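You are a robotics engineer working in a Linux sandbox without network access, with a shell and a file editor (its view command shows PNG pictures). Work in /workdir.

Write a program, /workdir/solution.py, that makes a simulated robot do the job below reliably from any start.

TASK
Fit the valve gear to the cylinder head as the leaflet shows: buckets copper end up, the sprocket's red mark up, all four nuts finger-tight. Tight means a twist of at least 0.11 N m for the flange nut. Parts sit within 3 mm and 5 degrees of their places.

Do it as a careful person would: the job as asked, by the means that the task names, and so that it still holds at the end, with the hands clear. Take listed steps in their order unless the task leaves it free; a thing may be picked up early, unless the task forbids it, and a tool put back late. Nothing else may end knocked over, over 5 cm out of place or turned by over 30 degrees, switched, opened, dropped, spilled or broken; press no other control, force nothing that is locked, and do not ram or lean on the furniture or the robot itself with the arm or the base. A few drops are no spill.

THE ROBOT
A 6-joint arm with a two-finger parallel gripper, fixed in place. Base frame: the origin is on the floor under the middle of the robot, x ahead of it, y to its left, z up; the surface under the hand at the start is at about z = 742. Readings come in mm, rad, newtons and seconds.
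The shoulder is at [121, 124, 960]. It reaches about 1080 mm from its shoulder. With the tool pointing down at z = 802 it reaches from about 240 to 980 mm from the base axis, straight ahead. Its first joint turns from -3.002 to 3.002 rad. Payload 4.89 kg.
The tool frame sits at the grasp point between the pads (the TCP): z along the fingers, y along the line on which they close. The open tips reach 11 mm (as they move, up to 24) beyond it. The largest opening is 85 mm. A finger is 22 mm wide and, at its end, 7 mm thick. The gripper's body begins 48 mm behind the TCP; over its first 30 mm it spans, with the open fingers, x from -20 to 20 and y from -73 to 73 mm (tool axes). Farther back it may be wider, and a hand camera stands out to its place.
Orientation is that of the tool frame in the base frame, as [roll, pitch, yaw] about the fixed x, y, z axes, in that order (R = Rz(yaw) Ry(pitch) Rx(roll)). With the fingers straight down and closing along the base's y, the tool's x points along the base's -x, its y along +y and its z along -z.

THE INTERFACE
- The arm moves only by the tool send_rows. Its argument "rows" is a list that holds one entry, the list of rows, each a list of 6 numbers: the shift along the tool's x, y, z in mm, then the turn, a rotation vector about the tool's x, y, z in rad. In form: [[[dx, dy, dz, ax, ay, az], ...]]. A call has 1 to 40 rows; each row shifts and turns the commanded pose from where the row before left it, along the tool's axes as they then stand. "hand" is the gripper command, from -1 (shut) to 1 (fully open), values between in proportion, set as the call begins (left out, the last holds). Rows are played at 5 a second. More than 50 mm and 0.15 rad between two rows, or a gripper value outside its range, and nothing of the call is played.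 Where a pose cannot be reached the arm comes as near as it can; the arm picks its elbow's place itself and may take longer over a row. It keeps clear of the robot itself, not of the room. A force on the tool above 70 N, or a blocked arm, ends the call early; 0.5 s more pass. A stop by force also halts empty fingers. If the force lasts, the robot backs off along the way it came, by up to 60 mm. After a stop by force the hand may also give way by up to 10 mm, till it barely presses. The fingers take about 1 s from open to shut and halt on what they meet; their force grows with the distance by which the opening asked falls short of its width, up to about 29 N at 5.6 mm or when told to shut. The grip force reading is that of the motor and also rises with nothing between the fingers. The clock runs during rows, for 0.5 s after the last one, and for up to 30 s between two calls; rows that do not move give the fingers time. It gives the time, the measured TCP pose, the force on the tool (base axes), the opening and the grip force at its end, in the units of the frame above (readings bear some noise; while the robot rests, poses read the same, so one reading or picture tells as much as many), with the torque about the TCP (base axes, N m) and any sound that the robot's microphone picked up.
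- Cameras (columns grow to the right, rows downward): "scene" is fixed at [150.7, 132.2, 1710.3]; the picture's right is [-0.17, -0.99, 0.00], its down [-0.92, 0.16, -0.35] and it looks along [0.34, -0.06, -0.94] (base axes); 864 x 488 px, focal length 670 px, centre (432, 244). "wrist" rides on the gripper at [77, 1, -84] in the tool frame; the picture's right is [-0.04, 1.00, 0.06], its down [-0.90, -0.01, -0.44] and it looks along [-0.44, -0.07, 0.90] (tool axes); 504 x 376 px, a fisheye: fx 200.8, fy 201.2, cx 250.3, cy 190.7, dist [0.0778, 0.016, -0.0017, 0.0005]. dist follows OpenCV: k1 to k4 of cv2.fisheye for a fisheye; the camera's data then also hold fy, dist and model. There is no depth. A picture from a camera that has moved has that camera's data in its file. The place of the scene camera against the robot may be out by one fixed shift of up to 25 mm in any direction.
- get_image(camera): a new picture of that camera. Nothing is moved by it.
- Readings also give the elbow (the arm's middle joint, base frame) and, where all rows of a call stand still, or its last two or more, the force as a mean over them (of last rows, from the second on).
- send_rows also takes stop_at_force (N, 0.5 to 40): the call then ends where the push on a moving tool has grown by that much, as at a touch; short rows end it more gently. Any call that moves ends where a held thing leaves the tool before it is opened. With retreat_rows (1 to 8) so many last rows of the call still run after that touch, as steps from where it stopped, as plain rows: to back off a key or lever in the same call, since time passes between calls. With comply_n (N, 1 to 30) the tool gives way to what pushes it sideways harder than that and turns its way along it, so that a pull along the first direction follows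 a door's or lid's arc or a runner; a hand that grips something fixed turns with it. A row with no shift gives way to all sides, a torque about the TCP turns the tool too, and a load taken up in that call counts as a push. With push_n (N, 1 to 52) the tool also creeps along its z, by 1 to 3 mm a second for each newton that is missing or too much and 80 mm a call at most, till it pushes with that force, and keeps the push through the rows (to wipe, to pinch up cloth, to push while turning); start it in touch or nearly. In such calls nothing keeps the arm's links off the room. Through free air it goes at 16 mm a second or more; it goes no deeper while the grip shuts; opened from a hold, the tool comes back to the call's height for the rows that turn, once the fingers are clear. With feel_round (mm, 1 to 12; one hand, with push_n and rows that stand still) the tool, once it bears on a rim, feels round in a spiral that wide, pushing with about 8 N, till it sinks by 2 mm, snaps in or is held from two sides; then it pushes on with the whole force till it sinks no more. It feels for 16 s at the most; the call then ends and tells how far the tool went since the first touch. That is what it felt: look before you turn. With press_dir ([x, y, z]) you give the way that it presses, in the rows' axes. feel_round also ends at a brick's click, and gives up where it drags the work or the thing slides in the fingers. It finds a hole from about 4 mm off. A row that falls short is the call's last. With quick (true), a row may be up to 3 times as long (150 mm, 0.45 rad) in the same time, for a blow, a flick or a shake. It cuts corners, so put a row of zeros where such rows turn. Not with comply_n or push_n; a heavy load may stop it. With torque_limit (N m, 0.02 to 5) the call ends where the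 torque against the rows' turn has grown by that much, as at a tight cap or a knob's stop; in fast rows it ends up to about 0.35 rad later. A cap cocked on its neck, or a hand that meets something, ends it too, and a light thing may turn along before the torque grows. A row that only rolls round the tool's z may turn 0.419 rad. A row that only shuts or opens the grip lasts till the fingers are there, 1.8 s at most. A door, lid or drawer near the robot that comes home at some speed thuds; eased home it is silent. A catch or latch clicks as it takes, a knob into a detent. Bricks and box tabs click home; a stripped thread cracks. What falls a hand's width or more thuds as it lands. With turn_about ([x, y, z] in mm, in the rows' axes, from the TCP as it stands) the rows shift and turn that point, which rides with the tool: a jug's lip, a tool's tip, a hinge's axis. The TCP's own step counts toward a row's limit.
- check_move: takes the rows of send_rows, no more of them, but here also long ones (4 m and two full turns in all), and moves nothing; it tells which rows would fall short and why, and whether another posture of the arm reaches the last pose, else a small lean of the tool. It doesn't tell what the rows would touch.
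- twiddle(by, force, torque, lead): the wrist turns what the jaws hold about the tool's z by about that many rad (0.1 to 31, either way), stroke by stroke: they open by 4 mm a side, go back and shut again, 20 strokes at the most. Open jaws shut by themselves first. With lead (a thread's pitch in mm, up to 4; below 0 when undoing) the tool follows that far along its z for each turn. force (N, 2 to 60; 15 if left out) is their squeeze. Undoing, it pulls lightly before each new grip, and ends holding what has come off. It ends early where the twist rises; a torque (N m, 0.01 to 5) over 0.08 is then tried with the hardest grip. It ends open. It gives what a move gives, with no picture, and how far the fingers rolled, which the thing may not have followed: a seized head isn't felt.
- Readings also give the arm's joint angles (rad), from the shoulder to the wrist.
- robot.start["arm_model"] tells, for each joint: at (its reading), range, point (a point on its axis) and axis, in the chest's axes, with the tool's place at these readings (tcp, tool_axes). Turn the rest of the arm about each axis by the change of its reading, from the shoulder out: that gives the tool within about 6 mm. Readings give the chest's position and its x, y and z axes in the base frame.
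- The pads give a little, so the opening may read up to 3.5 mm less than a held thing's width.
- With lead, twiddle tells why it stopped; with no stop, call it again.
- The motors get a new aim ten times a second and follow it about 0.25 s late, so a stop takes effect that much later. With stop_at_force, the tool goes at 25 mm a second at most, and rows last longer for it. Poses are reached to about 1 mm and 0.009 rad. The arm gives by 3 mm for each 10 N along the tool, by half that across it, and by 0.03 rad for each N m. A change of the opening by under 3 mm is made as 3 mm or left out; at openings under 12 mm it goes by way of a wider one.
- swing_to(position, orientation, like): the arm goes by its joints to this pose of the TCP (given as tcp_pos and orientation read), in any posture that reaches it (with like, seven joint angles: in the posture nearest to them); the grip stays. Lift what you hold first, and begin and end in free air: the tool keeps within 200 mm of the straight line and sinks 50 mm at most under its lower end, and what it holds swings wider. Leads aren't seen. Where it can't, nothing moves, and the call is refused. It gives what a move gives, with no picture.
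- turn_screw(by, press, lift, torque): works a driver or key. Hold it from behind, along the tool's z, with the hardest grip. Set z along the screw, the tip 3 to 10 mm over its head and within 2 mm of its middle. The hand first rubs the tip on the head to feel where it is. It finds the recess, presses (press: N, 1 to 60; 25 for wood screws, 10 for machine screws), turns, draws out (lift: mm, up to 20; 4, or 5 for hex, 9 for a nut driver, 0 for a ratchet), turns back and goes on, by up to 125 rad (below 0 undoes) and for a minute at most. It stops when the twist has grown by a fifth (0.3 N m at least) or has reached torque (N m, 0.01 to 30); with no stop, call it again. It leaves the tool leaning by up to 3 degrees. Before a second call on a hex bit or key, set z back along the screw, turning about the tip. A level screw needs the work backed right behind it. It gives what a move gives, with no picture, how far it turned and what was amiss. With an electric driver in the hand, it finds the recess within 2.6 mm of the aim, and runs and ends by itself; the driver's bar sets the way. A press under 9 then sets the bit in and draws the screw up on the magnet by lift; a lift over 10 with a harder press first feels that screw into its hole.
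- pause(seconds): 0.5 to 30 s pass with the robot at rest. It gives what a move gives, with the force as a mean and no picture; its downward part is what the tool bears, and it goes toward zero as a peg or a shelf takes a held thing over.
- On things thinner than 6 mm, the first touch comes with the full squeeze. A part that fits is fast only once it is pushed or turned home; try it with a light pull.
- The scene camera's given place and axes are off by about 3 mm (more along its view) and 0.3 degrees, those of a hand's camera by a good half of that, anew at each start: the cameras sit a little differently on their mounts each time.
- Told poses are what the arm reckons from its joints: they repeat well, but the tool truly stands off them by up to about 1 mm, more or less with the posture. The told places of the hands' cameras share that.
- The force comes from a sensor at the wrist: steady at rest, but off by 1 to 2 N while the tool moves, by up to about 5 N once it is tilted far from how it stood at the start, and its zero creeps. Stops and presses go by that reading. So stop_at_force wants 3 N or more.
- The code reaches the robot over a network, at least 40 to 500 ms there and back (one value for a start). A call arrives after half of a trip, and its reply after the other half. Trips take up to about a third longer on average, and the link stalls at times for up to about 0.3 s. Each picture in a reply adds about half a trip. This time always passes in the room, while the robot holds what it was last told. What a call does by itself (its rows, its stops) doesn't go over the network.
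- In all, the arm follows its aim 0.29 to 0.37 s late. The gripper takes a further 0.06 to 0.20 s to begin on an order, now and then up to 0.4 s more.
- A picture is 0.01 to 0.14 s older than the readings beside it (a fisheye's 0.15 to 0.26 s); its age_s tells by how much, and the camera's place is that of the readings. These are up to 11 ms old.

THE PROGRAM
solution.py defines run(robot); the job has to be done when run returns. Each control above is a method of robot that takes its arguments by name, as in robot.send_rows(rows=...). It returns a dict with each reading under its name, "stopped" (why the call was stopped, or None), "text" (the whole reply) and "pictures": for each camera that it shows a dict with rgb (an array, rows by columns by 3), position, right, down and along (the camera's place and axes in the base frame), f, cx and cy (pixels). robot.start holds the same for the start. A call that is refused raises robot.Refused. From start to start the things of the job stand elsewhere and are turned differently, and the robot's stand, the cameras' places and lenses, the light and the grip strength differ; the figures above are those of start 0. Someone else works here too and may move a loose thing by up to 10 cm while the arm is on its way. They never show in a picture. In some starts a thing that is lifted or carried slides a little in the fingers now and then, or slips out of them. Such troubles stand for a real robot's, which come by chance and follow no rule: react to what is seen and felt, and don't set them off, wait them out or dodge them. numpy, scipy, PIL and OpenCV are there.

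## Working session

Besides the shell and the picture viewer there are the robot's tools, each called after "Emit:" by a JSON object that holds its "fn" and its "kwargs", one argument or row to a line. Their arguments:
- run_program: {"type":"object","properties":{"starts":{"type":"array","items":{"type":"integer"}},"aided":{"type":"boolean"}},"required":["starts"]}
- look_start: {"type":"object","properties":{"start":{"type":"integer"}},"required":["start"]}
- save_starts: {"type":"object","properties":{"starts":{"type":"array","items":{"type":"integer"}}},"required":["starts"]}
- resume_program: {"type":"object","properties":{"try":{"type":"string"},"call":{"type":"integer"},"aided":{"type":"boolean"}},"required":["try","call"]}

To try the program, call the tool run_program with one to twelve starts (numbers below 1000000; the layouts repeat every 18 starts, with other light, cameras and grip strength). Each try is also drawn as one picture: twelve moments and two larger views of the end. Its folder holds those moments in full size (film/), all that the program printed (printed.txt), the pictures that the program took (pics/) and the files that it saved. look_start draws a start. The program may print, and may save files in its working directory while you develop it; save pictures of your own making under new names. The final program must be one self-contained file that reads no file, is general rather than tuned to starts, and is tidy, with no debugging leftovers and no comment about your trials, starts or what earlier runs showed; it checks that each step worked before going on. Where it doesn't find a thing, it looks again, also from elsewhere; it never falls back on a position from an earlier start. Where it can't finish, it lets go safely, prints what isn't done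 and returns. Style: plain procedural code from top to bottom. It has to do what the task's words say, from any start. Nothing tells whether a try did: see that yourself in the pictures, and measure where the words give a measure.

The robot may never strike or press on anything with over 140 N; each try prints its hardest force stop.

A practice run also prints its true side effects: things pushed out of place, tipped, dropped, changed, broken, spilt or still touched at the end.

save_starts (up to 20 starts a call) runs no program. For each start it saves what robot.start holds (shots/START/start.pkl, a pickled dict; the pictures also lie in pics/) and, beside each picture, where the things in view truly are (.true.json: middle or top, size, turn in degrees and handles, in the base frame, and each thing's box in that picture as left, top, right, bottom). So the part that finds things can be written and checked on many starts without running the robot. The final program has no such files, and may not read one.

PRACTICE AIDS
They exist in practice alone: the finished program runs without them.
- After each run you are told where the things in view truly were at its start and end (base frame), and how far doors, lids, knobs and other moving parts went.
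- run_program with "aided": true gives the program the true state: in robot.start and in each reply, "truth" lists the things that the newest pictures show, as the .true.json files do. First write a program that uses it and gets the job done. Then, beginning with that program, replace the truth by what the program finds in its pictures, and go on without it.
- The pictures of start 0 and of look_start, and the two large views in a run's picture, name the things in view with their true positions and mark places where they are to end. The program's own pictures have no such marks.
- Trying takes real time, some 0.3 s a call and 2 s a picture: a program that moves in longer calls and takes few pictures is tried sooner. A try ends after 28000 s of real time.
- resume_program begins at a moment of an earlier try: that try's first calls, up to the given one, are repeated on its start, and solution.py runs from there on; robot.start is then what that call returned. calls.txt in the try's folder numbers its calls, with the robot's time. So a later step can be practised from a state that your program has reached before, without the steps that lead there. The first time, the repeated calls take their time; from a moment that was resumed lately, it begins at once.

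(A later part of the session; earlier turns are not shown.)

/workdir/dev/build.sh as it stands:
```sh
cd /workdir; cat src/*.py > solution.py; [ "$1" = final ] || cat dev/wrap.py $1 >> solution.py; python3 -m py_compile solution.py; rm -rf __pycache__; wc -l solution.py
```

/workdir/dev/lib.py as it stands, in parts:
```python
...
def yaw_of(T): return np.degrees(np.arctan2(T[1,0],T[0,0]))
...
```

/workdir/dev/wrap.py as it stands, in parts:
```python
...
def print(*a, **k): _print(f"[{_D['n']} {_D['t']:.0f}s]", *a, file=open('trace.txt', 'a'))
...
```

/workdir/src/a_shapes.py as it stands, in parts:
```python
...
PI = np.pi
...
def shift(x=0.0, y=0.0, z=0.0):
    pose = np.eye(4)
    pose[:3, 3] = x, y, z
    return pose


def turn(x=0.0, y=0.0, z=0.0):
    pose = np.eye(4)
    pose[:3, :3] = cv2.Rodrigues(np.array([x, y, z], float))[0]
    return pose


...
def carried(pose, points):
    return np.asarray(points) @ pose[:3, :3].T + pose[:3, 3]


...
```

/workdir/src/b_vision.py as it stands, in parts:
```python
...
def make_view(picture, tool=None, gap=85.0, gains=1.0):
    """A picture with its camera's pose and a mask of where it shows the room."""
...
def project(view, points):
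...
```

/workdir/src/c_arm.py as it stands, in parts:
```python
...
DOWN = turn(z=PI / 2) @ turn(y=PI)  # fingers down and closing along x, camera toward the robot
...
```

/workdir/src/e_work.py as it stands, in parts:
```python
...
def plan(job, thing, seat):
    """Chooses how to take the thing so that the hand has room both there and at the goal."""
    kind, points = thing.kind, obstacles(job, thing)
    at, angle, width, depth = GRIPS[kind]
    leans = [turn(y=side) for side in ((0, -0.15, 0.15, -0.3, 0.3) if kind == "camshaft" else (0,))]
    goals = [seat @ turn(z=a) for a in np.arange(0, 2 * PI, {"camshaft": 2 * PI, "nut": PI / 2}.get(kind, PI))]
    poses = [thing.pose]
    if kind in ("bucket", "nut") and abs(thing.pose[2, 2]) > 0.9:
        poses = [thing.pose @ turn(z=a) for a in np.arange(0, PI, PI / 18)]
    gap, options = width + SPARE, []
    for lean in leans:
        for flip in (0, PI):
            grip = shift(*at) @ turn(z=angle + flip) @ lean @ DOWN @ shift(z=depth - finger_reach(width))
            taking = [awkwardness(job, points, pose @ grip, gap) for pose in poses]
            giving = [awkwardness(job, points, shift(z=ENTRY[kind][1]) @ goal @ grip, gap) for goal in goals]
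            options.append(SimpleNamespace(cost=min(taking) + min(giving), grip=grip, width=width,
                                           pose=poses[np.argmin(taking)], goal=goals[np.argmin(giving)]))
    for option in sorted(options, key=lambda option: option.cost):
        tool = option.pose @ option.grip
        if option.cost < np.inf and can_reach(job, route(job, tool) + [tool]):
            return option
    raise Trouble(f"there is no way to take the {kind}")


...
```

```bash
cd /workdir && cat > dev/t9.py <<'E'
import pickle,sys
for s in (1,3,13,16):
    L=pickle.load(open(f'runs/010_start{s}/log.pkl','rb'))
    last=None; print('start',s)
    for e in L:
        for t in e['reply'].get('truth') or []:
            if t['name']=='camshaft':
                cur=(t['centre'],t['yaw'],t['tilt'],t['foot_top_z'])
                if cur!=last: print('  ',e['n'],e['call'],cur,e['reply'].get('finger_gap'), {k:v for k,v in t.items() if k not in ('name','centre','size','yaw','tilt','foot_top_z','box','boxes')})
                last=cur
E
python3 dev/t9.py | cut -c1-200; grep -h camshaft runs/010_start{1,3,13}/printed.txt | cut -c1-200
```

```text
start 1
   1 send_rows ([341.0, -291.0, 774.0], -136.0, 0, [747.0, 801.0]) 85.1 {}
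   133 send_rows ([341.0, -291.0, 774.0], -136.0, 1, [747.0, 801.0]) 14.8 {}
   135 send_rows ([430.0, -420.0, 836.0], -136.0, 4, [805.0, 868.0]) 14.8 {}
   137 send_rows ([431.0, -420.0, 827.0], -136.0, 4, [798.0, 857.0]) 14.8 {}
   138 send_rows ([430.0, -420.0, 828.0], -136.0, 4, [799.0, 857.0]) 14.8 {}
   139 send_rows ([431.0, -420.0, 827.0], -136.0, 4, [798.0, 857.0]) 14.8 {}
   140 send_rows ([430.0, -420.0, 827.0], -136.0, 4, [797.0, 857.0]) 14.8 {}
   141 send_rows ([431.0, -420.0, 828.0], -136.0, 4, [799.0, 857.0]) 14.8 {}
   142 send_rows ([431.0, -420.0, 814.0], -136.0, 4, [785.0, 843.0]) 14.8 {}
   143 send_rows ([431.0, -420.0, 814.0], -136.0, 4, [785.0, 842.0]) 23.2 {}
start 3
   1 send_rows ([192.0, -294.0, 754.0], -154.0, 12, [717.0, 790.0]) 85.0 {}
   139 send_rows ([192.0, -293.0, 754.0], -154.0, 13, [717.0, 791.0]) 14.4 {}
   141 send_rows ([351.0, -419.0, 828.0], -138.0, 4, [796.0, 860.0]) 14.4 {}
   143 send_rows ([352.0, -418.0, 819.0], -138.0, 3, [790.0, 849.0]) 14.4 {}
   144 send_rows ([352.0, -418.0, 819.0], -138.0, 4, [790.0, 848.0]) 14.4 {}
   145 send_rows ([352.0, -419.0, 820.0], -138.0, 3, [791.0, 848.0]) 14.4 {}
   146 send_rows ([352.0, -419.0, 819.0], -138.0, 3, [790.0, 848.0]) 14.4 {}
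   147 send_rows ([351.0, -418.0, 806.0], -138.0, 4, [777.0, 836.0]) 14.4 {}
   148 send_rows ([351.0, -418.0, 806.0], -138.0, 5, [777.0, 835.0]) 22.6 {}
   180 send_rows ([352.0, -417.0, 806.0], -137.0, 24, [770.0, 842.0]) 27.7 {}
   181 send_rows ([352.0, -417.0, 806.0], -137.0, 34, [769.0, 844.0]) 28.1 {}
   182 send_rows ([352.0, -417.0, 806.0], -137.0, 32, [770.0, 843.0]) 27.7 {}
   183 send_rows ([352.0, -417.0, 806.0], -137.0, 37, [768.0, 843.0]) 27.7 {}
   184 send_rows ([352.0, -417.0, 806.0], -138.0, 38, [768.0, 843.0]) 37.4 {}
   185 send_rows ([352.0, -417.0, 806.0], -138.0, 28, [769.0, 842.0]) 37.4 {}
   202 send_rows ([352.0, -417.0, 806.0], -137.0, 45, [767.0, 845.0]) 26.9 {}
   203 send_rows ([352.0, -417.0, 806.0], -137.0, 55, [769.0, 844.0]) 26.9 {}
   204 send_rows ([352.0, -418.0, 806.0], -137.0, 54, [769.0, 844.0]) 26.9 {}
   205 send_rows ([352.0, -418.0, 807.0], -137.0, 53, [769.0, 845.0]) 26.5 {}
   206 send_rows ([352.0, -418.0, 807.0], -137.0, 53, [769.0, 844.0]) 26.9 {}
   207 send_rows ([352.0, -417.0, 806.0], -137.0, 53, [768.0, 844.0]) 26.9 {}
   208 send_rows ([352.0, -417.0, 806.0], -138.0, 51, [768.0, 843.0]) 36.7 {}
   209 send_rows ([352.0, -417.0, 806.0], -138.0, 48, [768.0, 844.0]) 36.7 {}
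   224 send_rows ([352.0, -417.0, 806.0], -138.0, 51, [768.0, 843.0]) 26.9 {}
   226 send_rows ([352.0, -417.0, 807.0], -137.0, 57, [768.0, 846.0]) 26.9 {}
   227 send_rows ([352.0, -417.0, 806.0], -138.0, 51, [768.0, 843.0]) 36.7 {}
   228 send_rows ([352.0, -417.0, 806.0], -138.0, 48, [768.0, 844.0]) 36.7 {}
start 13
   1 send_rows ([314.0, -246.0, 773.0], -134.0, 0, [746.0, 800.0]) 85.2 {}
   136 send_rows ([313.0, -246.0, 773.0], -134.0, 1, [746.0, 800.0]) 14.8 {}
   138 send_rows ([409.0, -371.0, 834.0], -133.0, 0, [807.0, 862.0]) 14.8 {}
   140 send_rows ([408.0, -370.0, 826.0], -134.0, 0, [799.0, 854.0]) 14.8 {}
   141 send_rows ([409.0, -371.0, 827.0], -134.0, 0, [800.0, 854.0]) 14.8 {}
   142 send_rows ([409.0, -371.0, 825.0], -134.0, 1, [798.0, 852.0]) 14.8 {}
   143 send_rows ([408.0, -371.0, 827.0], -134.0, 1, [799.0, 854.0]) 14.8 {}
   144 send_rows ([409.0, -371.0, 826.0], -134.0, 0, [799.0, 853.0]) 14.8 {}
   145 send_rows ([409.0, -370.0, 813.0], -134.0, 0, [786.0, 839.0]) 14.8 {}
start 16
   1 send_rows ([262.0, -222.0, 753.0], 35.0, 8, [715.0, 791.0]) 85.2 {}
   212 send_rows ([441.0, -351.0, 830.0], -131.0, 6, [796.0, 864.0]) 14.8 {}
   214 send_rows ([439.0, -351.0, 821.0], -131.0, 6, [792.0, 851.0]) 14.8 {}
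   215 send_rows ([439.0, -350.0, 822.0], -131.0, 6, [792.0, 852.0]) 14.8 {}
   216 send_rows ([439.0, -350.0, 821.0], -132.0, 6, [792.0, 851.0]) 14.8 {}
   218 send_rows ([437.0, -352.0, 823.0], -132.0, 19, [767.0, 879.0]) 23.2 {}
   233 send_rows ([437.0, -353.0, 822.0], -132.0, 13, [776.0, 868.0]) 16.0 {}
   236 send_rows ([437.0, -354.0, 822.0], -132.0, 13, [776.0, 867.0]) 16.0 {}
   237 send_rows ([437.0, -354.0, 822.0], -132.0, 12, [776.0, 867.0]) 16.0 {}
   238 send_rows ([437.0, -355.0, 819.0], -131.0, 10, [779.0, 859.0]) 16.0 {}
   239 send_rows ([438.0, -354.0, 819.0], -130.0, 11, [778.0, 860.0]) 23.6 {}
   240 send_rows ([437.0, -355.0, 820.0], -130.0, 9, [786.0, 854.0]) 24.0 {}
   241 send_rows ([438.0, -352.0, 812.0], -131.0, 14, [774.0, 850.0]) 23.6 {}
   283 twiddle ([438.0, -352.0, 812.0], -131.0, 14, [773.0, 850.0]) 21.2 {}
   309 twiddle ([438.0, -352.0, 812.0], -131.0, 15, [773.0, 850.0]) 21.2 {}
   331 twiddle ([439.0, -351.0, 808.0], -131.0, 7, [778.0, 837.0]) 20.4 {}
[29 44s]    find camshaft [ -25.4 -154.6  -18.6] [ 0.4  0.3 -0.1] 0.77
[126 198s]    plan camshaft cost 7.4 take [ -20.28 -154.74   -0.58    0.01    0.01   -1.57] give [ 5.    0.   40.   -0.   -0.   -1.57] room 20.0
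[134 208s]    held_as_seen camshaft at [ 5.36 -0.3  17.46] d [ 0.26 -0.3  -0.2 ] turn [0.  0.  0.2] m 0.72 gap 14.8
[136 211s]    held_as_seen camshaft at [ 5.3  -0.07 17.91] d [-0.06  0.23  0.45] turn [-0.   1.  -0.2] m 0.67 gap 14.8
[142 219s] put camshaft head [-0.28  0.29] touched False short 0.4 off [-0.13 -0.18]
[146 224s] seated camshaft [-0.4  0.   0.1] [ 0.05  0.   -0.  ] 0.45
[29 44s]    find camshaft [  35.  -195.4  -31.4] [ 10.9  -3.  -16.3] 0.65
[132 198s]    plan camshaft cost 25.2 take [  38.74 -197.19  -13.17    0.02   -0.06   -1.85] give [ 5.    2.69 39.8  -0.15 -0.   -1.57] room 3.3
[140 209s]    held_as_seen camshaft at [ 5.41 -0.1  17.64] d [ 0.38 -0.1  -0.2 ] turn [-0.  -0.1  0.1] m 0.72 gap 14.4
[142 212s]    held_as_seen camshaft at [ 5.42 -0.31 18.28] d [ 0.01 -0.22  0.64] turn [-0.   1.7 -0. ] m 0.63 gap 14.4
[147 218s] put camshaft head [-0.38  0.27] touched False short 1.1 off [ 0.45 -0.18]
[151 222s] seated camshaft [ 0.2 -0.2  0.1] [ 0.07 -0.   -0.  ] 0.49
[29 43s]    find camshaft [ -25.3 -154.9  -17.8] [-0.8  0.4  0.1] 0.71
[129 191s]    plan camshaft cost 7.2 take [ -20.19 -154.61    0.2    -0.01    0.01   -1.57] give [ 5.    0.   40.   -0.   -0.   -1.57] room 20.0
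[137 201s]    held_as_seen camshaft at [ 4.74 -0.13 19.12] d [-0.01 -0.13  0.1 ] turn [ 0.  0. -0.] m 0.68 gap 14.8
[139 204s]    held_as_seen camshaft at [ 4.19 -0.19 18.96] d [-0.55 -0.06 -0.16] turn [ 0.  -0.1 -0.1] m 0.67 gap 14.8
[145 211s] put camshaft head [-0.09  0.01] touched False short 0.5 off [-0.09 -0.2 ]
[149 215s] seated camshaft [-0.7 -0.1  0.4] [-0.    0.01  0.  ] 0.44
```

```bash
cd /workdir && cat > dev/t9.py <<'E'
import pickle,sys
for s,r in ((1,range(132,144)),(16,range(209,219))):
    L=pickle.load(open(f'runs/010_start{s}/log.pkl','rb'))
    for e in L:
        if e['n'] in r and 'tcp_pos' in e['reply']:
            q=e['reply'];print(e['n'],e['call'],q['t'],q['tcp_pos'],q['orientation'],q['ft_force'],q.get('mean force'),q['moment'],q['gripper_force'])
E
python3 dev/t9.py | cut -c1-200; sed -i 's/for flip in (0, PI):/for flip in (0, PI)[:1 if kind == "camshaft" else 2]:/' src/e_work.py; cat > dev/t9.py <<'E'
exec(open('/workdir/dev/lib.py').read())
print(inv(shift(5,0,0)@turn(z=PI/2)@DOWN))
E
python3 dev/t9.py
```

```text
132 send_rows 206.9 [344.9, -286.3, 791.5] [-3.136, 0.0, 0.775] [0.1, -0.5, -0.3] None [0.08, 0.02, 0.01] 0.0
133 send_rows 208.2 [345.2, -286.6, 791.7] [-3.138, 0.0, 0.773] [1.4, -1.9, 0.0] [0.73, -1.18, -0.1] [0.05, -0.03, -0.01] 33.9
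135 send_rows 211.2 [434.6, -415.3, 854.7] [-3.136, -0.003, 0.775] [0.0, -0.1, -5.8] [0.15, -0.83, -6.08] [0.09, -0.07, 0.0] 34.1
137 send_rows 212.6 [436.1, -414.9, 845.5] [-3.135, 0.017, 0.766] [-0.3, -0.4, -5.4] None [0.11, -0.1, 0.0] 33.9
138 send_rows 213.6 [435.1, -414.9, 846.3] [3.141, 0.021, 0.775] [-0.2, -0.5, -5.4] None [0.14, -0.09, 0.01] 33.6
139 send_rows 214.6 [436.2, -414.8, 845.6] [3.141, 0.021, 0.775] [-0.4, -0.4, -5.1] None [0.12, -0.12, -0.01] 33.9
140 send_rows 215.6 [434.9, -415.2, 845.5] [-3.135, 0.01, 0.766] [-0.3, -0.3, -5.1] None [0.11, -0.1, 0.0] 34.2
141 send_rows 216.5 [435.6, -415.0, 846.1] [-3.135, 0.021, 0.766] [-0.2, -0.4, -5.2] None [0.11, -0.1, 0.01] 33.7
142 send_rows 218.9 [435.5, -414.8, 832.1] [-3.135, 0.023, 0.771] [-1.3, 1.0, -1.9] None [0.03, 0.01, -0.07] 33.7
143 send_rows 220.7 [435.5, -415.4, 831.7] [-3.14, 0.016, 0.78] [-0.4, -0.3, -0.5] [-0.34, -0.04, -0.52] [0.03, -0.05, 0.01] 0.1
209 send_rows 334.9 [256.5, -227.2, 771.4] [-3.039, -0.078, 0.602] [0.0, 0.2, 0.4] None [-0.05, 0.01, 0.02] 0.2
210 send_rows 336.4 [256.3, -227.3, 771.6] [-3.044, -0.084, 0.602] [-0.4, -0.2, 0.8] [-0.09, 0.12, 0.53] [-0.04, 0.02, 0.04] 27.9
212 send_rows 344.0 [444.4, -344.8, 849.6] [3.137, 0.0, -2.293] [0.1, 0.5, -4.7] [0.35, 0.06, -4.88] [0.0, -0.06, 0.01] 28.3
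214 send_rows 345.7 [443.6, -344.6, 840.8] [3.134, -0.045, -2.294] [0.0, 0.8, -3.1] None [-0.02, -0.04, 0.0] 27.7
215 send_rows 346.7 [443.6, -343.8, 841.2] [3.14, -0.049, -2.293] [0.0, 0.6, -5.1] None [-0.02, -0.07, 0.0] 27.6
216 send_rows 347.8 [443.6, -343.9, 840.7] [3.14, -0.045, -2.302] [0.1, 0.9, -4.1] None [-0.08, -0.07, 0.01] 28.1
217 send_rows 349.1 [443.8, -343.9, 840.7] [3.14, -0.045, -2.302] [0.7, 0.6, -2.9] None [-0.02, -0.07, 0.01] 27.7
218 send_rows 350.9 [442.6, -343.8, 841.1] [3.14, -0.045, -2.302] [0.1, 0.5, 0.0] [0.23, 0.63, -0.27] [-0.08, 0.0, 0.0] 0.1
[[ 1. -0. -0. -5.]
 [-0. -1. -0.  0.]
 [-0.  0. -1.  0.]
 [ 0.  0.  0.  1.]]
```

```bash
cd /workdir && cat >> dev/lib.py <<'E'
def load(run,s):
    L=pickle.load(open(f'/workdir/runs/{run:03d}_start{s}/log.pkl','rb')); return {e['n']:e for e in L}
def jv(e):
    j=SimpleNamespace(**e['job']); j.things=[SimpleNamespace(**t) for t in j.things]
    p=dict(e['pics']['wrist']); p['rgb']=cv2.imdecode(p['rgb'],1)
    v=make_view(p,j.bench@j.tool,j.gap,j.gains); return j,dict(v,eye=inv(j.bench)@v['eye']@j.camera_fix,tool=j.tool)
def crop(v,point,half=60,size=400):
    c=project(v,np.array([point],float))[0]; s=size/2/half; M=np.array([[s,0,size/2-s*c[0]],[0,s,size/2-s*c[1]]])
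    return cv2.warpAffine(np.clip(v['rgb'][:,:,::-1]*1.1,0,255).astype(np.uint8),M,(size,size),flags=cv2.INTER_CUBIC)
NAMES={'tappet bucket':'bucket','oil pipe':'pipe','camshaft':'camshaft','bearing cap':'cap','flange nut':'nut'}
def bench_of(L): return [e['job']['bench'] for e in L.values() if 'job' in e][-1]
def tru(L,n,kind=None):
    B=inv(bench_of(L))
    return [(NAMES[t['name']],carried(B,t['centre']).round(1),round((t['yaw']+yaw_of(B)+180)%360-180),t['tilt']) for t in L[n]['reply'].get('truth') or [] if t['name'] in NAMES and kind in (None,NAMES[t['name']])]
E
cat > dev/t9.py <<'E'
exec(open('/workdir/dev/lib.py').read())
L=load(10,16)
B=inv(bench_of(L))
for n in list(range(124,139))+[375]:
    r=L[n]['reply']
    print(n,L[n]['call'],carried(B,r['tcp_pos']) if 'tcp_pos' in r else '',[t[1:] for t in tru(L,n,'bucket') if n==375 or t[1][0]>-115 and not (abs(t[1][0]+50)<27)])
ims=[]
for n in (126,128,138):
    j,v=jv(L[n]); ims.append(crop(v,carried(j.tool,[0,0,25]) if n<138 else [25,0,0],60))
cv2.imwrite('v/a.png',np.hstack(ims))
E
python3 dev/t9.py | cut -c1-250
```

```text
124 send_rows [-108.75    1.49  -10.94] [(array([-111.3,    2.7,  -33.2]), -80, 0)]
125 send_rows [-108.89    1.5   -10.64] [(array([-111.3,    2.7,  -32.2]), -80, 0)]
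126 get_image  [(array([-111.3,    2.7,  -32.2]), -80, 0)]
127 send_rows [23.41 -0.77 50.74] [(array([21.6, -0.2, 29. ]), -80, 1)]
128 get_image  [(array([21.6, -0.2, 29. ]), -80, 1)]
129 send_rows [23.45 -0.45 40.64] [(array([21.7,  1.2, 19. ]), -80, 1)]
130 send_rows [24.36  0.48 40.55] [(array([22.4,  1.9, 18.1]), -80, 0)]
131 send_rows [22.79  0.44 41.35] [(array([21.,  2., 19.]), -80, 1)]
132 send_rows [23.32 -0.16 40.05] [(array([21.7,  1.2, 18. ]), -80, 0)]
133 send_rows [24.15  0.71 41.35] [(array([22.4,  1.9, 19.1]), -80, 1)]
134 send_rows [23.55 -0.08 35.55] [(array([21.7,  1.3, 14. ]), -80, 0)]
135 send_rows [23.47 -0.15 35.55] [(array([27.3,  0.9, 10.1]), -70, 19)]
136 send_rows [23.59 -0.2  46.95] [(array([27.3,  0.9, 10.1]), -70, 19)]
137 send_rows [ 24.41   0.01 105.45] [(array([27.3,  0.9, 10.1]), -70, 19)]
138 get_image  [(array([27.3,  0.9, 10.1]), -70, 19)]
375 get_image  [(array([-75.3,   1.1,  -5.2]), -34, 0), (array([-25. ,   1.4,  -5.1]), 59, 0), (array([75.5,  0.8, -4.8]), -18, 0), (array([25.2,  0.4, -4.9]), -72, 0)]
```

View /workdir/v/a.png

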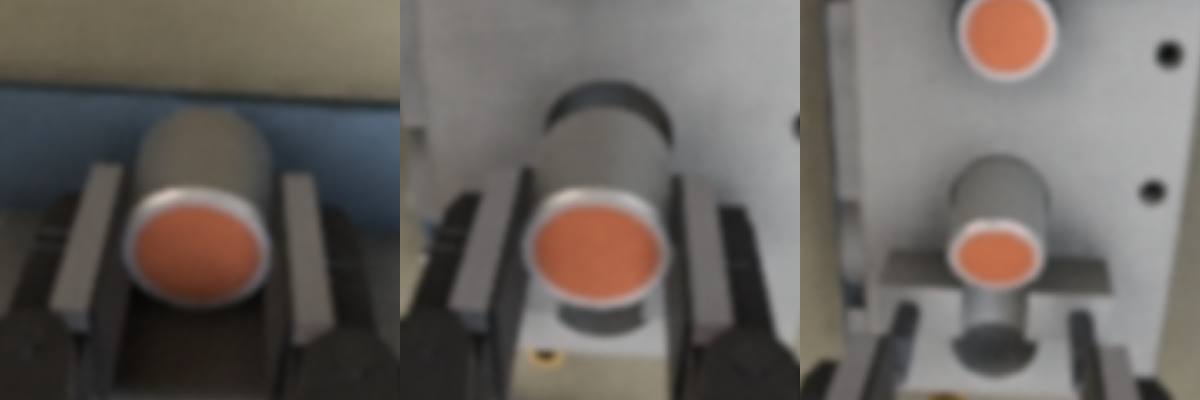

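```bash
cd /workdir && sh dev/build.sh
```

```text
956 solution.py
```

Emit:
{"fn": "run_program", "kwargs": {
  "starts": [18,20,22,23,24,25,26,27,29,32,33,35],
  "aided": true
}}

```text
start 18: the program ran to its end; ended at 1433 s after 406 calls; force stops 0; side effects: none; picture: runs/011_start18/film.png
truly, at the start (base frame, mm): tappet bucket middle [509.0, 284.0, 758.0], turned -87.0 degrees; tappet bucket middle [339.0, 176.0, 758.0], turned 149.0 degrees; tappet bucket middle [642.0, 319.0, 758.0], turned 133.0 degrees; tappet bucket middle [405.0, 224.0, 758.0], turned -165.0 degrees; camshaft middle [260.0, 168.0, 763.0], turned -79.0 degrees; bearing cap middle [342.0, -166.0, 754.0], turned 178.0 degrees; bearing cap middle [533.0, -149.0, 754.0], turned -120.0 degrees; oil pipe middle [337.0, 257.0, 778.0], turned -84.0 degrees; flange nut middle [464.0, -211.0, 752.0], turned -178.0 degrees; flange nut middle [382.0, 32.0, 752.0], turned 95.0 degrees; flange nut middle [519.0, -83.0, 752.0], turned 90.0 degrees; flange nut middle [360.0, -50.0, 752.0], turned 104.0 degrees; scrap tray middle [497.0, -323.0, 760.0], turned -48.0 degrees; filter leaflet middle [757.0, -412.0, 877.0], turned -85.0 degrees; filter cover middle [366.0, -365.0, 780.0], turned -105.0 degrees
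truly, at the end (base frame, mm): tappet bucket middle [499.0, 92.0, 792.0], turned 174.0 degrees; tappet bucket middle [493.0, 142.0, 792.0], turned -5.0 degrees; tappet bucket middle [508.0, -7.0, 792.0], turned 33.0 degrees; tappet bucket middle [503.0, 42.0, 792.0], turned 132.0 degrees; camshaft middle [502.0, 56.0, 818.0], turned -84.0 degrees; bearing cap middle [496.0, 116.0, 828.0], turned -84.0 degrees; bearing cap middle [505.0, 17.0, 828.0], turned -84.0 degrees; oil pipe middle [545.0, 72.0, 812.0], turned 95.0 degrees; flange nut middle [520.0, 119.0, 844.0], turned -150.0 degrees; flange nut middle [329.0, -3.0, 752.0], turned 93.0 degrees; flange nut middle [482.0, 15.0, 844.0], turned 35.0 degrees; flange nut middle [472.0, 115.0, 844.0], turned 156.0 degrees; valve gear leaflet middle [758.0, 54.0, 877.0], turned -100.0 degrees; scrap tray middle [497.0, -323.0, 760.0], turned -48.0 degrees; filter cover middle [366.0, -365.0, 780.0], turned -105.0 degrees; large yellow gear middle [428.0, 395.0, 752.0], turned -53.0 degrees

start 20: the program ran to its end; ended at 866 s after 323 calls; force stops 0; side effects: none; picture: runs/011_start20/film.png
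truly, at the start (base frame, mm): tappet bucket middle [485.0, -223.0, 758.0], turned 45.0 degrees; tappet bucket middle [399.0, -334.0, 758.0], turned -99.0 degrees; tappet bucket middle [628.0, -433.0, 758.0], turned -95.0 degrees; tappet bucket middle [514.0, -376.0, 758.0], turned -119.0 degrees; camshaft middle [180.0, -456.0, 763.0], turned 57.0 degrees; bearing cap middle [450.0, -617.0, 754.0], turned 147.0 degrees; bearing cap middle [139.0, -600.0, 754.0], turned 104.0 degrees; oil pipe middle [439.0, -274.0, 778.0], turned -142.0 degrees; flange nut middle [140.0, -654.0, 752.0], turned -75.0 degrees; flange nut middle [165.0, -689.0, 752.0], turned 116.0 degrees; flange nut middle [249.0, -595.0, 752.0], turned 0.0 degrees; flange nut middle [265.0, -687.0, 752.0], turned -104.0 degrees; filter cover middle [-56.0, -707.0, 780.0], turned -117.0 degrees; scrap tray middle [92.0, -740.0, 760.0], turned -141.0 degrees
truly, at the end (base frame, mm): tappet bucket middle [348.0, -530.0, 792.0], turned 14.0 degrees; tappet bucket middle [387.0, -499.0, 792.0], turned -153.0 degrees; tappet bucket middle [309.0, -561.0, 792.0], turned -174.0 degrees; tappet bucket middle [427.0, -468.0, 792.0], turned 153.0 degrees; camshaft middle [358.0, -522.0, 818.0], turned -142.0 degrees; bearing cap middle [328.0, -545.0, 828.0], turned -141.0 degrees; bearing cap middle [407.0, -483.0, 828.0], turned -142.0 degrees; oil pipe middle [395.0, -549.0, 812.0], turned 38.0 degrees; flange nut middle [392.0, -465.0, 844.0], turned -26.0 degrees; flange nut middle [422.0, -503.0, 844.0], turned -177.0 degrees; flange nut middle [249.0, -595.0, 752.0], turned 0.0 degrees; flange nut middle [314.0, -526.0, 844.0], turned -83.0 degrees; valve gear leaflet middle [546.0, -735.0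, 877.0], turned -132.0 degrees; scrap tray middle [92.0, -740.0, 760.0], turned -141.0 degrees; large yellow gear middle [619.0, -300.0, 752.0], turned -173.0 degrees; filter cover middle [-56.0, -707.0, 780.0], turned -117.0 degrees

start 22: the program ran to its end; ended at 1183 s after 373 calls; force stops 0; side effects: none; picture: runs/011_start22/film.png
truly, at the start (base frame, mm): tappet bucket middle [680.0, -273.0, 763.0], turned -174.0 degrees; tappet bucket middle [380.0, -365.0, 763.0], turned -113.0 degrees; tappet bucket middle [556.0, -197.0, 763.0], turned -159.0 degrees; tappet bucket middle [493.0, -212.0, 763.0], turned -146.0 degrees; camshaft middle [399.0, -251.0, 783.0], turned -128.0 degrees; bearing cap middle [652.0, -376.0, 758.0], turned -16.0 degrees; bearing cap middle [393.0, -499.0, 758.0], turned 74.0 degrees; oil pipe middle [525.0, -106.0, 782.0], turned -128.0 degrees; flange nut middle [335.0, -386.0, 756.0], turned 36.0 degrees; flange nut middle [491.0, -255.0, 756.0], turned 62.0 degrees; flange nut middle [293.0, -382.0, 756.0], turned 32.0 degrees; flange nut middle [559.0, -432.0, 756.0], turned -36.0 degrees
truly, at the end (base frame, mm): tappet bucket middle [498.0, -376.0, 797.0], turned 91.0 degrees; tappet bucket middle [467.0, -416.0, 797.0], turned 132.0 degrees; tappet bucket middle [560.0, -297.0, 797.0], turned 159.0 degrees; tappet bucket middle [529.0, -337.0, 797.0], turned 130.0 degrees; camshaft middle [506.0, -366.0, 823.0], turned -128.0 degrees; bearing cap middle [483.0, -397.0, 832.0], turned 52.0 degrees; bearing cap middle [544.0, -317.0, 832.0], turned 52.0 degrees; oil pipe middle [548.0, -384.0, 816.0], turned 51.0 degrees; flange nut middle [563.0, -332.0, 848.0], turned 35.0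 degrees; flange nut middle [533.0, -360.0, 808.0], turned 128.0 degrees; flange nut middle [525.0, -303.0, 848.0], turned 44.0 degrees; flange nut middle [463.0, -381.0, 848.0], turned -178.0 degrees; valve gear leaflet middle [700.0, -530.0, 882.0], turned -129.0 degrees; large yellow gear middle [637.0, -89.0, 756.0], turned -72.0 degrees; scrap tray middle [326.0, -663.0, 764.0], turned -119.0 degrees

start 23: the program ran to its end; ended at 1000 s after 381 calls; force stops 0; side effects: none; picture: runs/011_start23/film.png
truly, at the start (base frame, mm): tappet bucket middle [637.0, -282.0, 744.0], turned -50.0 degrees; tappet bucket middle [407.0, -423.0, 744.0], turned 19.0 degrees; tappet bucket middle [766.0, -258.0, 744.0], turned 178.0 degrees; tappet bucket middle [677.0, -448.0, 744.0], turned 156.0 degrees; camshaft middle [410.0, -324.0, 764.0], turned -128.0 degrees; bearing cap middle [363.0, -547.0, 739.0], turned 38.0 degrees; bearing cap middle [555.0, -569.0, 739.0], turned 27.0 degrees; oil pipe middle [537.0, -181.0, 763.0], turned -128.0 degrees; flange nut middle [330.0, -500.0, 737.0], turned 89.0 degrees; flange nut middle [405.0, -522.0, 737.0], turned -49.0 degrees; flange nut middle [495.0, -298.0, 737.0], turned -121.0 degrees; flange nut middle [316.0, -420.0, 737.0], turned -61.0 degrees; large yellow gear middle [734.0, -171.0, 737.0], turned -118.0 degrees; large red gear middle [631.0, -38.0, 737.0], turned -88.0 degrees
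truly, at the end (base frame, mm): tappet bucket middle [570.0, -373.0, 778.0], turned -133.0 degrees; tappet bucket middle [508.0, -451.0, 778.0], turned -64.0 degrees; tappet bucket middle [539.0, -412.0, 778.0], turned 80.0 degrees; tappet bucket middle [476.0, -490.0, 778.0], turned 76.0 degrees; camshaft middle [410.0, -325.0, 764.0], turned -128.0 degrees; bearing cap middle [493.0, -471.0, 813.0], turned 51.0 degrees; bearing cap middle [554.0, -392.0, 813.0], turned 51.0 degrees; oil pipe middle [558.0, -458.0, 797.0], turned 51.0 degrees; flange nut middle [536.0, -377.0, 829.0], turned 107.0 degrees; flange nut middle [573.0, -407.0, 829.0], turned -143.0 degrees; flange nut middle [473.0, -456.0, 829.0], turned -134.0 degrees; flange nut middle [511.0, -330.0, 738.0], turned -65.0 degrees; valve gear leaflet middle [729.0, -618.0, 863.0], turned -121.0 degrees; scrap tray middle [293.0, -693.0, 745.0], turned -151.0 degrees; filter cover middle [116.0, -651.0, 765.0], turned -87.0 degrees; large yellow gear middle [734.0, -171.0, 737.0], turned -118.0 degrees

start 24: the program ran to its end; ended at 925 s after 358 calls; force stops 0; side effects: none; picture: runs/011_start24/film.png
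truly, at the start (base frame, mm): tappet bucket middle [78.0, 602.0, 762.0], turned -82.0 degrees; tappet bucket middle [144.0, 412.0, 762.0], turned 90.0 degrees; tappet bucket middle [162.0, 668.0, 762.0], turned -119.0 degrees; tappet bucket middle [64.0, 555.0, 762.0], turned 76.0 degrees; camshaft middle [137.0, 348.0, 782.0], turned -42.0 degrees; bearing cap middle [258.0, 229.0, 757.0], turned 37.0 degrees; bearing cap middle [383.0, 212.0, 757.0], turned -104.0 degrees; oil pipe middle [1.0, 483.0, 781.0], turned -42.0 degrees; flange nut middle [259.0, 146.0, 755.0], turned -78.0 degrees; flange nut middle [234.0, 359.0, 755.0], turned 56.0 degrees; flange nut middle [350.0, 519.0, 755.0], turned 81.0 degrees; flange nut middle [403.0, 352.0, 755.0], turned -36.0 degrees; large red gear middle [-128.0, 589.0, 755.0], turned -2.0 degrees; large blue gear middle [-188.0, 636.0, 755.0], turned -14.0 degrees; large yellow gear middle [-32.0, 663.0, 755.0], turned -56.0 degrees; chain sprocket middle [-78.0, 719.0, 756.0], turned -5.0 degrees
truly, at the end (base frame, mm): tappet bucket middle [194.0, 505.0, 796.0], turned -23.0 degrees; tappet bucket middle [231.0, 472.0, 796.0], turned 174.0 degrees; tappet bucket middle [306.0, 406.0, 796.0], turned 128.0 degrees; tappet bucket middle [269.0, 439.0, 796.0], turned 138.0 degrees; camshaft middle [258.0, 448.0, 822.0], turned -42.0 degrees; bearing cap middle [213.0, 488.0, 831.0], turned 138.0 degrees; bearing cap middle [288.0, 422.0, 831.0], turned -41.0 degrees; oil pipe middle [280.0, 488.0, 815.0], turned -41.0 degrees; flange nut middle [259.0, 146.0, 755.0], turned -78.0 degrees; flange nut middle [197.0, 471.0, 847.0], turned 78.0 degrees; flange nut middle [272.0, 404.0, 847.0], turned 99.0 degrees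; flange nut middle [222.0, 494.0, 848.0], turned 123.0 degrees; valve gear leaflet middle [466.0, 587.0, 881.0], turned -44.0 degrees; scrap tray middle [499.0, 258.0, 763.0], turned 18.0 degrees; filter cover middle [474.0, 75.0, 783.0], turned -12.0 degrees; large yellow gear middle [-32.0, 663.0, 755.0], turned -56.0 degrees

start 25: the program ran to its end; ended at 1117 s after 360 calls; force stops 0; side effects: none; picture: runs/011_start25/film.png
truly, at the start (base frame, mm): tappet bucket middle [484.0, -74.0, 757.0], turned 111.0 degrees; tappet bucket middle [660.0, -209.0, 757.0], turned 174.0 degrees; tappet bucket middle [597.0, -132.0, 757.0], turned 173.0 degrees; tappet bucket middle [705.0, -179.0, 757.0], turned -118.0 degrees; camshaft middle [426.0, -203.0, 777.0], turned -132.0 degrees; bearing cap middle [411.0, -488.0, 752.0], turned 176.0 degrees; bearing cap middle [254.0, -389.0, 752.0], turned -33.0 degrees; oil pipe middle [561.0, -67.0, 776.0], turned -132.0 degrees; flange nut middle [315.0, -280.0, 750.0], turned -71.0 degrees; flange nut middle [442.0, -274.0, 750.0], turned -115.0 degrees; flange nut middle [341.0, -324.0, 750.0], turned -124.0 degrees; flange nut middle [650.0, -323.0, 750.0], turned 57.0 degrees; scrap tray middle [303.0, -572.0, 758.0], turned -131.0 degrees; filter cover middle [120.0, -558.0, 778.0], turned -120.0 degrees; filter leaflet middle [307.0, -865.0, 876.0], turned -150.0 degrees; sealing collar middle [90.0, -635.0, 748.0], turned -117.0 degrees
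truly, at the end (base frame, mm): tappet bucket middle [582.0, -260.0, 791.0], turned -160.0 degrees; tappet bucket middle [549.0, -298.0, 791.0], turned 43.0 degrees; tappet bucket middle [515.0, -335.0, 791.0], turned 72.0 degrees; tappet bucket middle [482.0, -372.0, 791.0], turned 143.0 degrees; camshaft middle [525.0, -324.0, 817.0], turned -132.0 degrees; bearing cap middle [499.0, -353.0, 826.0], turned -132.0 degrees; bearing cap middle [565.0, -279.0, 826.0], turned 48.0 degrees; oil pipe middle [565.0, -345.0, 810.0], turned 48.0 degrees; flange nut middle [584.0, -295.0, 842.0], turned -52.0 degrees; flange nut middle [576.0, -267.0, 834.0], turned 31.0 degrees; flange nut middle [548.0, -263.0, 842.0], turned -94.0 degrees; flange nut middle [481.0, -337.0, 842.0], turned -85.0 degrees; valve gear leaflet middle [739.0, -440.0, 876.0], turned -135.0 degrees; scrap tray middle [303.0, -572.0, 758.0], turned -131.0 degrees; large yellow gear middle [697.0, -6.0, 750.0], turned -82.0 degrees; filter cover middle [120.0, -558.0, 778.0], turned -120.0 degrees

start 26: the program ran to its end; ended at 998 s after 274 calls; force stops 0; side effects: none; picture: runs/011_start26/film.png
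truly, at the start (base frame, mm): tappet bucket middle [481.0, -309.0, 763.0], turned 110.0 degrees; tappet bucket middle [359.0, -381.0, 763.0], turned -173.0 degrees; tappet bucket middle [627.0, -275.0, 763.0], turned 31.0 degrees; tappet bucket middle [568.0, -369.0, 763.0], turned -82.0 degrees; camshaft middle [299.0, -338.0, 784.0], turned -130.0 degrees; bearing cap middle [107.0, -591.0, 759.0], turned -106.0 degrees; bearing cap middle [237.0, -546.0, 759.0], turned -136.0 degrees; oil pipe middle [430.0, -198.0, 783.0], turned -130.0 degrees; flange nut middle [253.0, -484.0, 757.0], turned -19.0 degrees; flange nut middle [120.0, -508.0, 757.0], turned -126.0 degrees; flange nut middle [274.0, -676.0, 757.0], turned -133.0 degrees; flange nut middle [402.0, -588.0, 757.0], turned -100.0 degrees; valve gear leaflet middle [617.0, -606.0, 882.0], turned -128.0 degrees; large yellow gear middle [557.0, -125.0, 757.0], turned -176.0 degrees; pillar nut middle [708.0, -205.0, 757.0], turned -102.0 degrees
truly, at the end (base frame, mm): tappet bucket middle [425.0, -429.0, 797.0], turned 105.0 degrees; tappet bucket middle [393.0, -467.0, 797.0], turned -48.0 degrees; tappet bucket middle [360.0, -506.0, 797.0], turned -164.0 degrees; camshaft middle [402.0, -457.0, 823.0], turned -130.0 degrees; bearing cap middle [441.0, -409.0, 833.0], turned -130.0 degrees; bearing cap middle [377.0, -487.0, 833.0], turned -130.0 degrees; oil pipe middle [442.0, -477.0, 817.0], turned -131.0 degrees; flange nut middle [358.0, -471.0, 849.0], turned -13.0 degrees; flange nut middle [423.0, -394.0, 849.0], turned -76.0 degrees; flange nut middle [459.0, -425.0, 849.0], turned -103.0 degrees; flange nut middle [395.0, -502.0, 849.0], turned 38.0 degrees; valve gear leaflet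 middle [617.0, -606.0, 882.0], turned -128.0 degrees; scrap tray middle [166.0, -767.0, 765.0], turned -103.0 degrees; large yellow gear middle [557.0, -125.0, 757.0], turned -176.0 degrees

start 27: the program ran to its end; ended at 1168 s after 388 calls; force stops 0; side effects: none; picture: runs/011_start27/film.png
truly, at the start (base frame, mm): tappet bucket middle [523.0, -122.0, 757.0], turned -168.0 degrees; tappet bucket middle [426.0, -183.0, 757.0], turned -56.0 degrees; tappet bucket middle [745.0, -129.0, 757.0], turned 76.0 degrees; tappet bucket middle [663.0, -231.0, 757.0], turned -164.0 degrees; camshaft middle [363.0, -156.0, 778.0], turned -131.0 degrees; bearing cap middle [331.0, -410.0, 752.0], turned -150.0 degrees; bearing cap middle [222.0, -307.0, 752.0], turned -35.0 degrees; oil pipe middle [497.0, -20.0, 776.0], turned -131.0 degrees; flange nut middle [549.0, -327.0, 750.0], turned 43.0 degrees; flange nut middle [320.0, -457.0, 750.0], turned 155.0 degrees; flange nut middle [165.0, -448.0, 750.0], turned 85.0 degrees; flange nut middle [404.0, -404.0, 750.0], turned -71.0 degrees; large yellow gear middle [642.0, 10.0, 750.0], turned -109.0 degrees; large red gear middle [608.0, 112.0, 750.0], turned -149.0 degrees; valve gear leaflet middle [702.0, -409.0, 876.0], turned -124.0 degrees; pillar nut middle [755.0, -23.0, 750.0], turned -126.0 degrees
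truly, at the end (base frame, mm): tappet bucket middle [520.0, -213.0, 791.0], turned -9.0 degrees; tappet bucket middle [488.0, -250.0, 791.0], turned -145.0 degrees; tappet bucket middle [454.0, -288.0, 791.0], turned -31.0 degrees; tappet bucket middle [419.0, -328.0, 803.0], turned 5.0 degrees; camshaft middle [471.0, -270.0, 823.0], turned -131.0 degrees; bearing cap middle [438.0, -306.0, 841.0], turned -131.0 degrees; bearing cap middle [504.0, -231.0, 827.0], turned 48.0 degrees; oil pipe middle [504.0, -298.0, 810.0], turned 49.0 degrees; flange nut middle [464.0, -245.0, 802.0], turned 12.0 degrees; flange nut middle [486.0, -216.0, 843.0], turned -53.0 degrees; flange nut middle [465.0, -228.0, 803.0], turned -91.0 degrees; flange nut middle [522.0, -247.0, 843.0], turned -38.0 degrees; valve gear leaflet middle [702.0, -409.0, 876.0], turned -124.0 degrees; scrap tray middle [263.0, -549.0, 758.0], turned -124.0 degrees; large yellow gear middle [642.0, 10.0, 750.0], turned -109.0 degrees

start 29: the program ran to its end; ended at 1220 s after 287 calls; force stops 0; side effects: none; picture: runs/011_start29/film.png
truly, at the start (base frame, mm): tappet bucket middle [439.0, -267.0, 757.0], turned -41.0 degrees; tappet bucket middle [351.0, -308.0, 757.0], turned 3.0 degrees; tappet bucket middle [631.0, -483.0, 757.0], turned 34.0 degrees; tappet bucket middle [540.0, -329.0, 757.0], turned 49.0 degrees; camshaft middle [263.0, -432.0, 762.0], turned -120.0 degrees; bearing cap middle [367.0, -686.0, 752.0], turned -94.0 degrees; bearing cap middle [243.0, -623.0, 752.0], turned -11.0 degrees; oil pipe middle [505.0, -257.0, 776.0], turned -137.0 degrees; flange nut middle [319.0, -569.0, 750.0], turned -12.0 degrees; flange nut middle [383.0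, -444.0, 750.0], turned -172.0 degrees; flange nut middle [542.0, -367.0, 750.0], turned -52.0 degrees; flange nut middle [303.0, -691.0, 750.0], turned 173.0 degrees; large red gear middle [649.0, -165.0, 750.0], turned -147.0 degrees; large blue gear middle [748.0, -99.0, 750.0], turned -113.0 degrees; chain sprocket middle [753.0, -190.0, 751.0], turned -138.0 degrees; large yellow gear middle [688.0, -283.0, 750.0], turned -152.0 degrees
truly, at the end (base frame, mm): tappet bucket middle [471.0, -486.0, 791.0], turned -149.0 degrees; tappet bucket middle [507.0, -452.0, 791.0], turned -62.0 degrees; tappet bucket middle [397.0, -553.0, 791.0], turned -56.0 degrees; tappet bucket middle [434.0, -519.0, 791.0], turned -19.0 degrees; camshaft middle [444.0, -511.0, 817.0], turned -137.0 degrees; bearing cap middle [416.0, -536.0, 826.0], turned -137.0 degrees; bearing cap middle [489.0, -469.0, 826.0], turned 43.0 degrees; oil pipe middle [483.0, -535.0, 810.0], turned 42.0 degrees; flange nut middle [506.0, -486.0, 842.0], turned -87.0 degrees; flange nut middle [399.0, -519.0, 842.0], turned -178.0 degrees; flange nut middle [473.0, -451.0, 842.0], turned 16.0 degrees; flange nut middle [432.0, -554.0, 842.0], turned -165.0 degrees; valve gear leaflet middle [579.0, -744.0, 876.0], turned -137.0 degrees; scrap tray middle [142.0, -752.0, 758.0], turned -177.0 degrees; large yellow gear middle [688.0, -283.0, 750.0], turned -152.0 degrees; pillar nut middle [762.0, -289.0, 750.0], turned -115.0 degrees

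start 32: the program ran to its end; ended at 976 s after 290 calls; force stops 0; side effects: none; picture: runs/011_start32/film.png
truly, at the start (base frame, mm): tappet bucket middle [466.0, -191.0, 749.0], turned -120.0 degrees; tappet bucket middle [223.0, -539.0, 749.0], turned 115.0 degrees; tappet bucket middle [528.0, -286.0, 749.0], turned -162.0 degrees; tappet bucket middle [452.0, -467.0, 749.0], turned -132.0 degrees; camshaft middle [211.0, -308.0, 754.0], turned 49.0 degrees; bearing cap middle [342.0, -588.0, 744.0], turned -10.0 degrees; bearing cap middle [189.0, -506.0, 744.0], turned -36.0 degrees; oil pipe middle [401.0, -201.0, 768.0], turned -136.0 degrees; flange nut middle [46.0, -513.0, 742.0], turned -60.0 degrees; flange nut middle [124.0, -423.0, 742.0], turned -145.0 degrees; flange nut middle [175.0, -593.0, 742.0], turned 52.0 degrees; flange nut middle [82.0, -483.0, 742.0], turned -115.0 degrees; large yellow gear middle [547.0, -193.0, 742.0], turned -150.0 degrees; large red gear middle [544.0, -40.0, 742.0], turned -122.0 degrees
truly, at the end (base frame, mm): tappet bucket middle [336.0, -464.0, 783.0], turned 127.0 degrees; tappet bucket middle [372.0, -430.0, 783.0], turned 28.0 degrees; tappet bucket middle [301.0, -499.0, 783.0], turned 144.0 degrees; camshaft middle [346.0, -455.0, 809.0], turned -136.0 degrees; bearing cap middle [390.0, -412.0, 818.0], turned 44.0 degrees; bearing cap middle [319.0, -482.0, 818.0], turned 44.0 degrees; oil pipe middle [385.0, -479.0, 802.0], turned -136.0 degrees; flange nut middle [374.0, -395.0, 834.0], turned -156.0 degrees; flange nut middle [407.0, -430.0, 834.0], turned -92.0 degrees; flange nut middle [335.0, -499.0, 834.0], turned 90.0 degrees; flange nut middle [302.0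, -465.0, 834.0], turned -66.0 degrees; valve gear leaflet middle [572.0, -603.0, 868.0], turned -139.0 degrees; scrap tray middle [40.0, -718.0, 750.0], turned -121.0 degrees; large yellow gear middle [547.0, -193.0, 742.0], turned -150.0 degrees; pillar nut middle [660.0, -227.0, 742.0], turned -144.0 degrees

start 33: the program ran to its end; ended at 1098 s after 302 calls; force stops 0; side effects: none; picture: runs/011_start33/film.png
truly, at the start (base frame, mm): tappet bucket middle [587.0, -355.0, 754.0], turned -109.0 degrees; tappet bucket middle [531.0, -180.0, 754.0], turned -137.0 degrees; tappet bucket middle [706.0, -265.0, 754.0], turned -48.0 degrees; tappet bucket middle [629.0, -416.0, 754.0], turned -31.0 degrees; camshaft middle [353.0, -358.0, 775.0], turned -132.0 degrees; bearing cap middle [295.0, -545.0, 750.0], turned 25.0 degrees; bearing cap middle [407.0, -810.0, 750.0], turned 90.0 degrees; oil pipe middle [488.0, -222.0, 774.0], turned -132.0 degrees; flange nut middle [152.0, -518.0, 748.0], turned 158.0 degrees; flange nut middle [377.0, -428.0, 748.0], turned 86.0 degrees; flange nut middle [147.0, -575.0, 748.0], turned -158.0 degrees; flange nut middle [234.0, -523.0, 748.0], turned -156.0 degrees; filter cover middle [4.0, -722.0, 776.0], turned -160.0 degrees; sealing collar middle [-1.0, -828.0, 745.0], turned -139.0 degrees; scrap tray middle [218.0, -775.0, 756.0], turned -165.0 degrees
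truly, at the end (base frame, mm): tappet bucket middle [477.0, -453.0, 788.0], turned 173.0 degrees; tappet bucket middle [444.0, -490.0, 788.0], turned 56.0 degrees; tappet bucket middle [410.0, -528.0, 788.0], turned -138.0 degrees; tappet bucket middle [511.0, -416.0, 788.0], turned -120.0 degrees; camshaft middle [453.0, -480.0, 815.0], turned -132.0 degrees; bearing cap middle [493.0, -434.0, 824.0], turned 48.0 degrees; bearing cap middle [427.0, -509.0, 824.0], turned 48.0 degrees; oil pipe middle [493.0, -501.0, 808.0], turned -131.0 degrees; flange nut middle [476.0, -418.0, 840.0], turned -154.0 degrees; flange nut middle [511.0, -450.0, 840.0], turned 74.0 degrees; flange nut middle [445.0, -525.0, 840.0], turned -86.0 degrees; flange nut middle [409.0, -493.0, 840.0], turned -135.0 degrees; valve gear leaflet middle [635.0, -633.0, 874.0], turned -127.0 degrees; scrap tray middle [218.0, -775.0, 756.0], turned -165.0 degrees; large yellow gear middle [611.0, -213.0, 748.0], turned -85.0 degrees; pillar nut middle [757.0, -253.0, 748.0], turned -146.0 degrees

start 35: the program ran to its end; ended at 1016 s after 287 calls; force stops 0; side effects: none; picture: runs/011_start35/film.png
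truly, at the start (base frame, mm): tappet bucket middle [522.0, -190.0, 759.0], turned -129.0 degrees; tappet bucket middle [509.0, -299.0, 759.0], turned -109.0 degrees; tappet bucket middle [629.0, -242.0, 759.0], turned -161.0 degrees; tappet bucket middle [653.0, -295.0, 759.0], turned 63.0 degrees; camshaft middle [338.0, -327.0, 779.0], turned -132.0 degrees; bearing cap middle [296.0, -582.0, 754.0], turned 36.0 degrees; bearing cap middle [215.0, -517.0, 754.0], turned -156.0 degrees; oil pipe middle [473.0, -191.0, 778.0], turned -132.0 degrees; flange nut middle [512.0, -523.0, 752.0], turned -37.0 degrees; flange nut middle [222.0, -615.0, 752.0], turned -96.0 degrees; flange nut middle [443.0, -604.0, 752.0], turned -60.0 degrees; flange nut middle [388.0, -634.0, 752.0], turned -97.0 degrees
truly, at the end (base frame, mm): tappet bucket middle [394.0, -496.0, 793.0], turned 129.0 degrees; tappet bucket middle [494.0, -384.0, 793.0], turned -119.0 degrees; tappet bucket middle [461.0, -422.0, 793.0], turned 103.0 degrees; tappet bucket middle [428.0, -459.0, 793.0], turned -30.0 degrees; camshaft middle [437.0, -449.0, 819.0], turned -132.0 degrees; bearing cap middle [478.0, -403.0, 828.0], turned 48.0 degrees; bearing cap middle [411.0, -477.0, 828.0], turned -132.0 degrees; oil pipe middle [478.0, -470.0, 812.0], turned 48.0 degrees; flange nut middle [429.0, -493.0, 844.0], turned -25.0 degrees; flange nut middle [460.0, -387.0, 844.0], turned -44.0 degrees; flange nut middle [496.0, -419.0, 844.0], turned -2.0 degrees; flange nut middle [393.0, -461.0, 844.0], turned -75.0 degrees; valve gear leaflet middle [636.0, -616.0, 878.0], turned -137.0 degrees; scrap tray middle [208.0, -716.0, 760.0], turned -113.0 degrees; large yellow gear middle [579.0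, -131.0, 752.0], turned -105.0 degrees; pillar nut middle [734.0, -208.0, 752.0], turned -131.0 degrees
```

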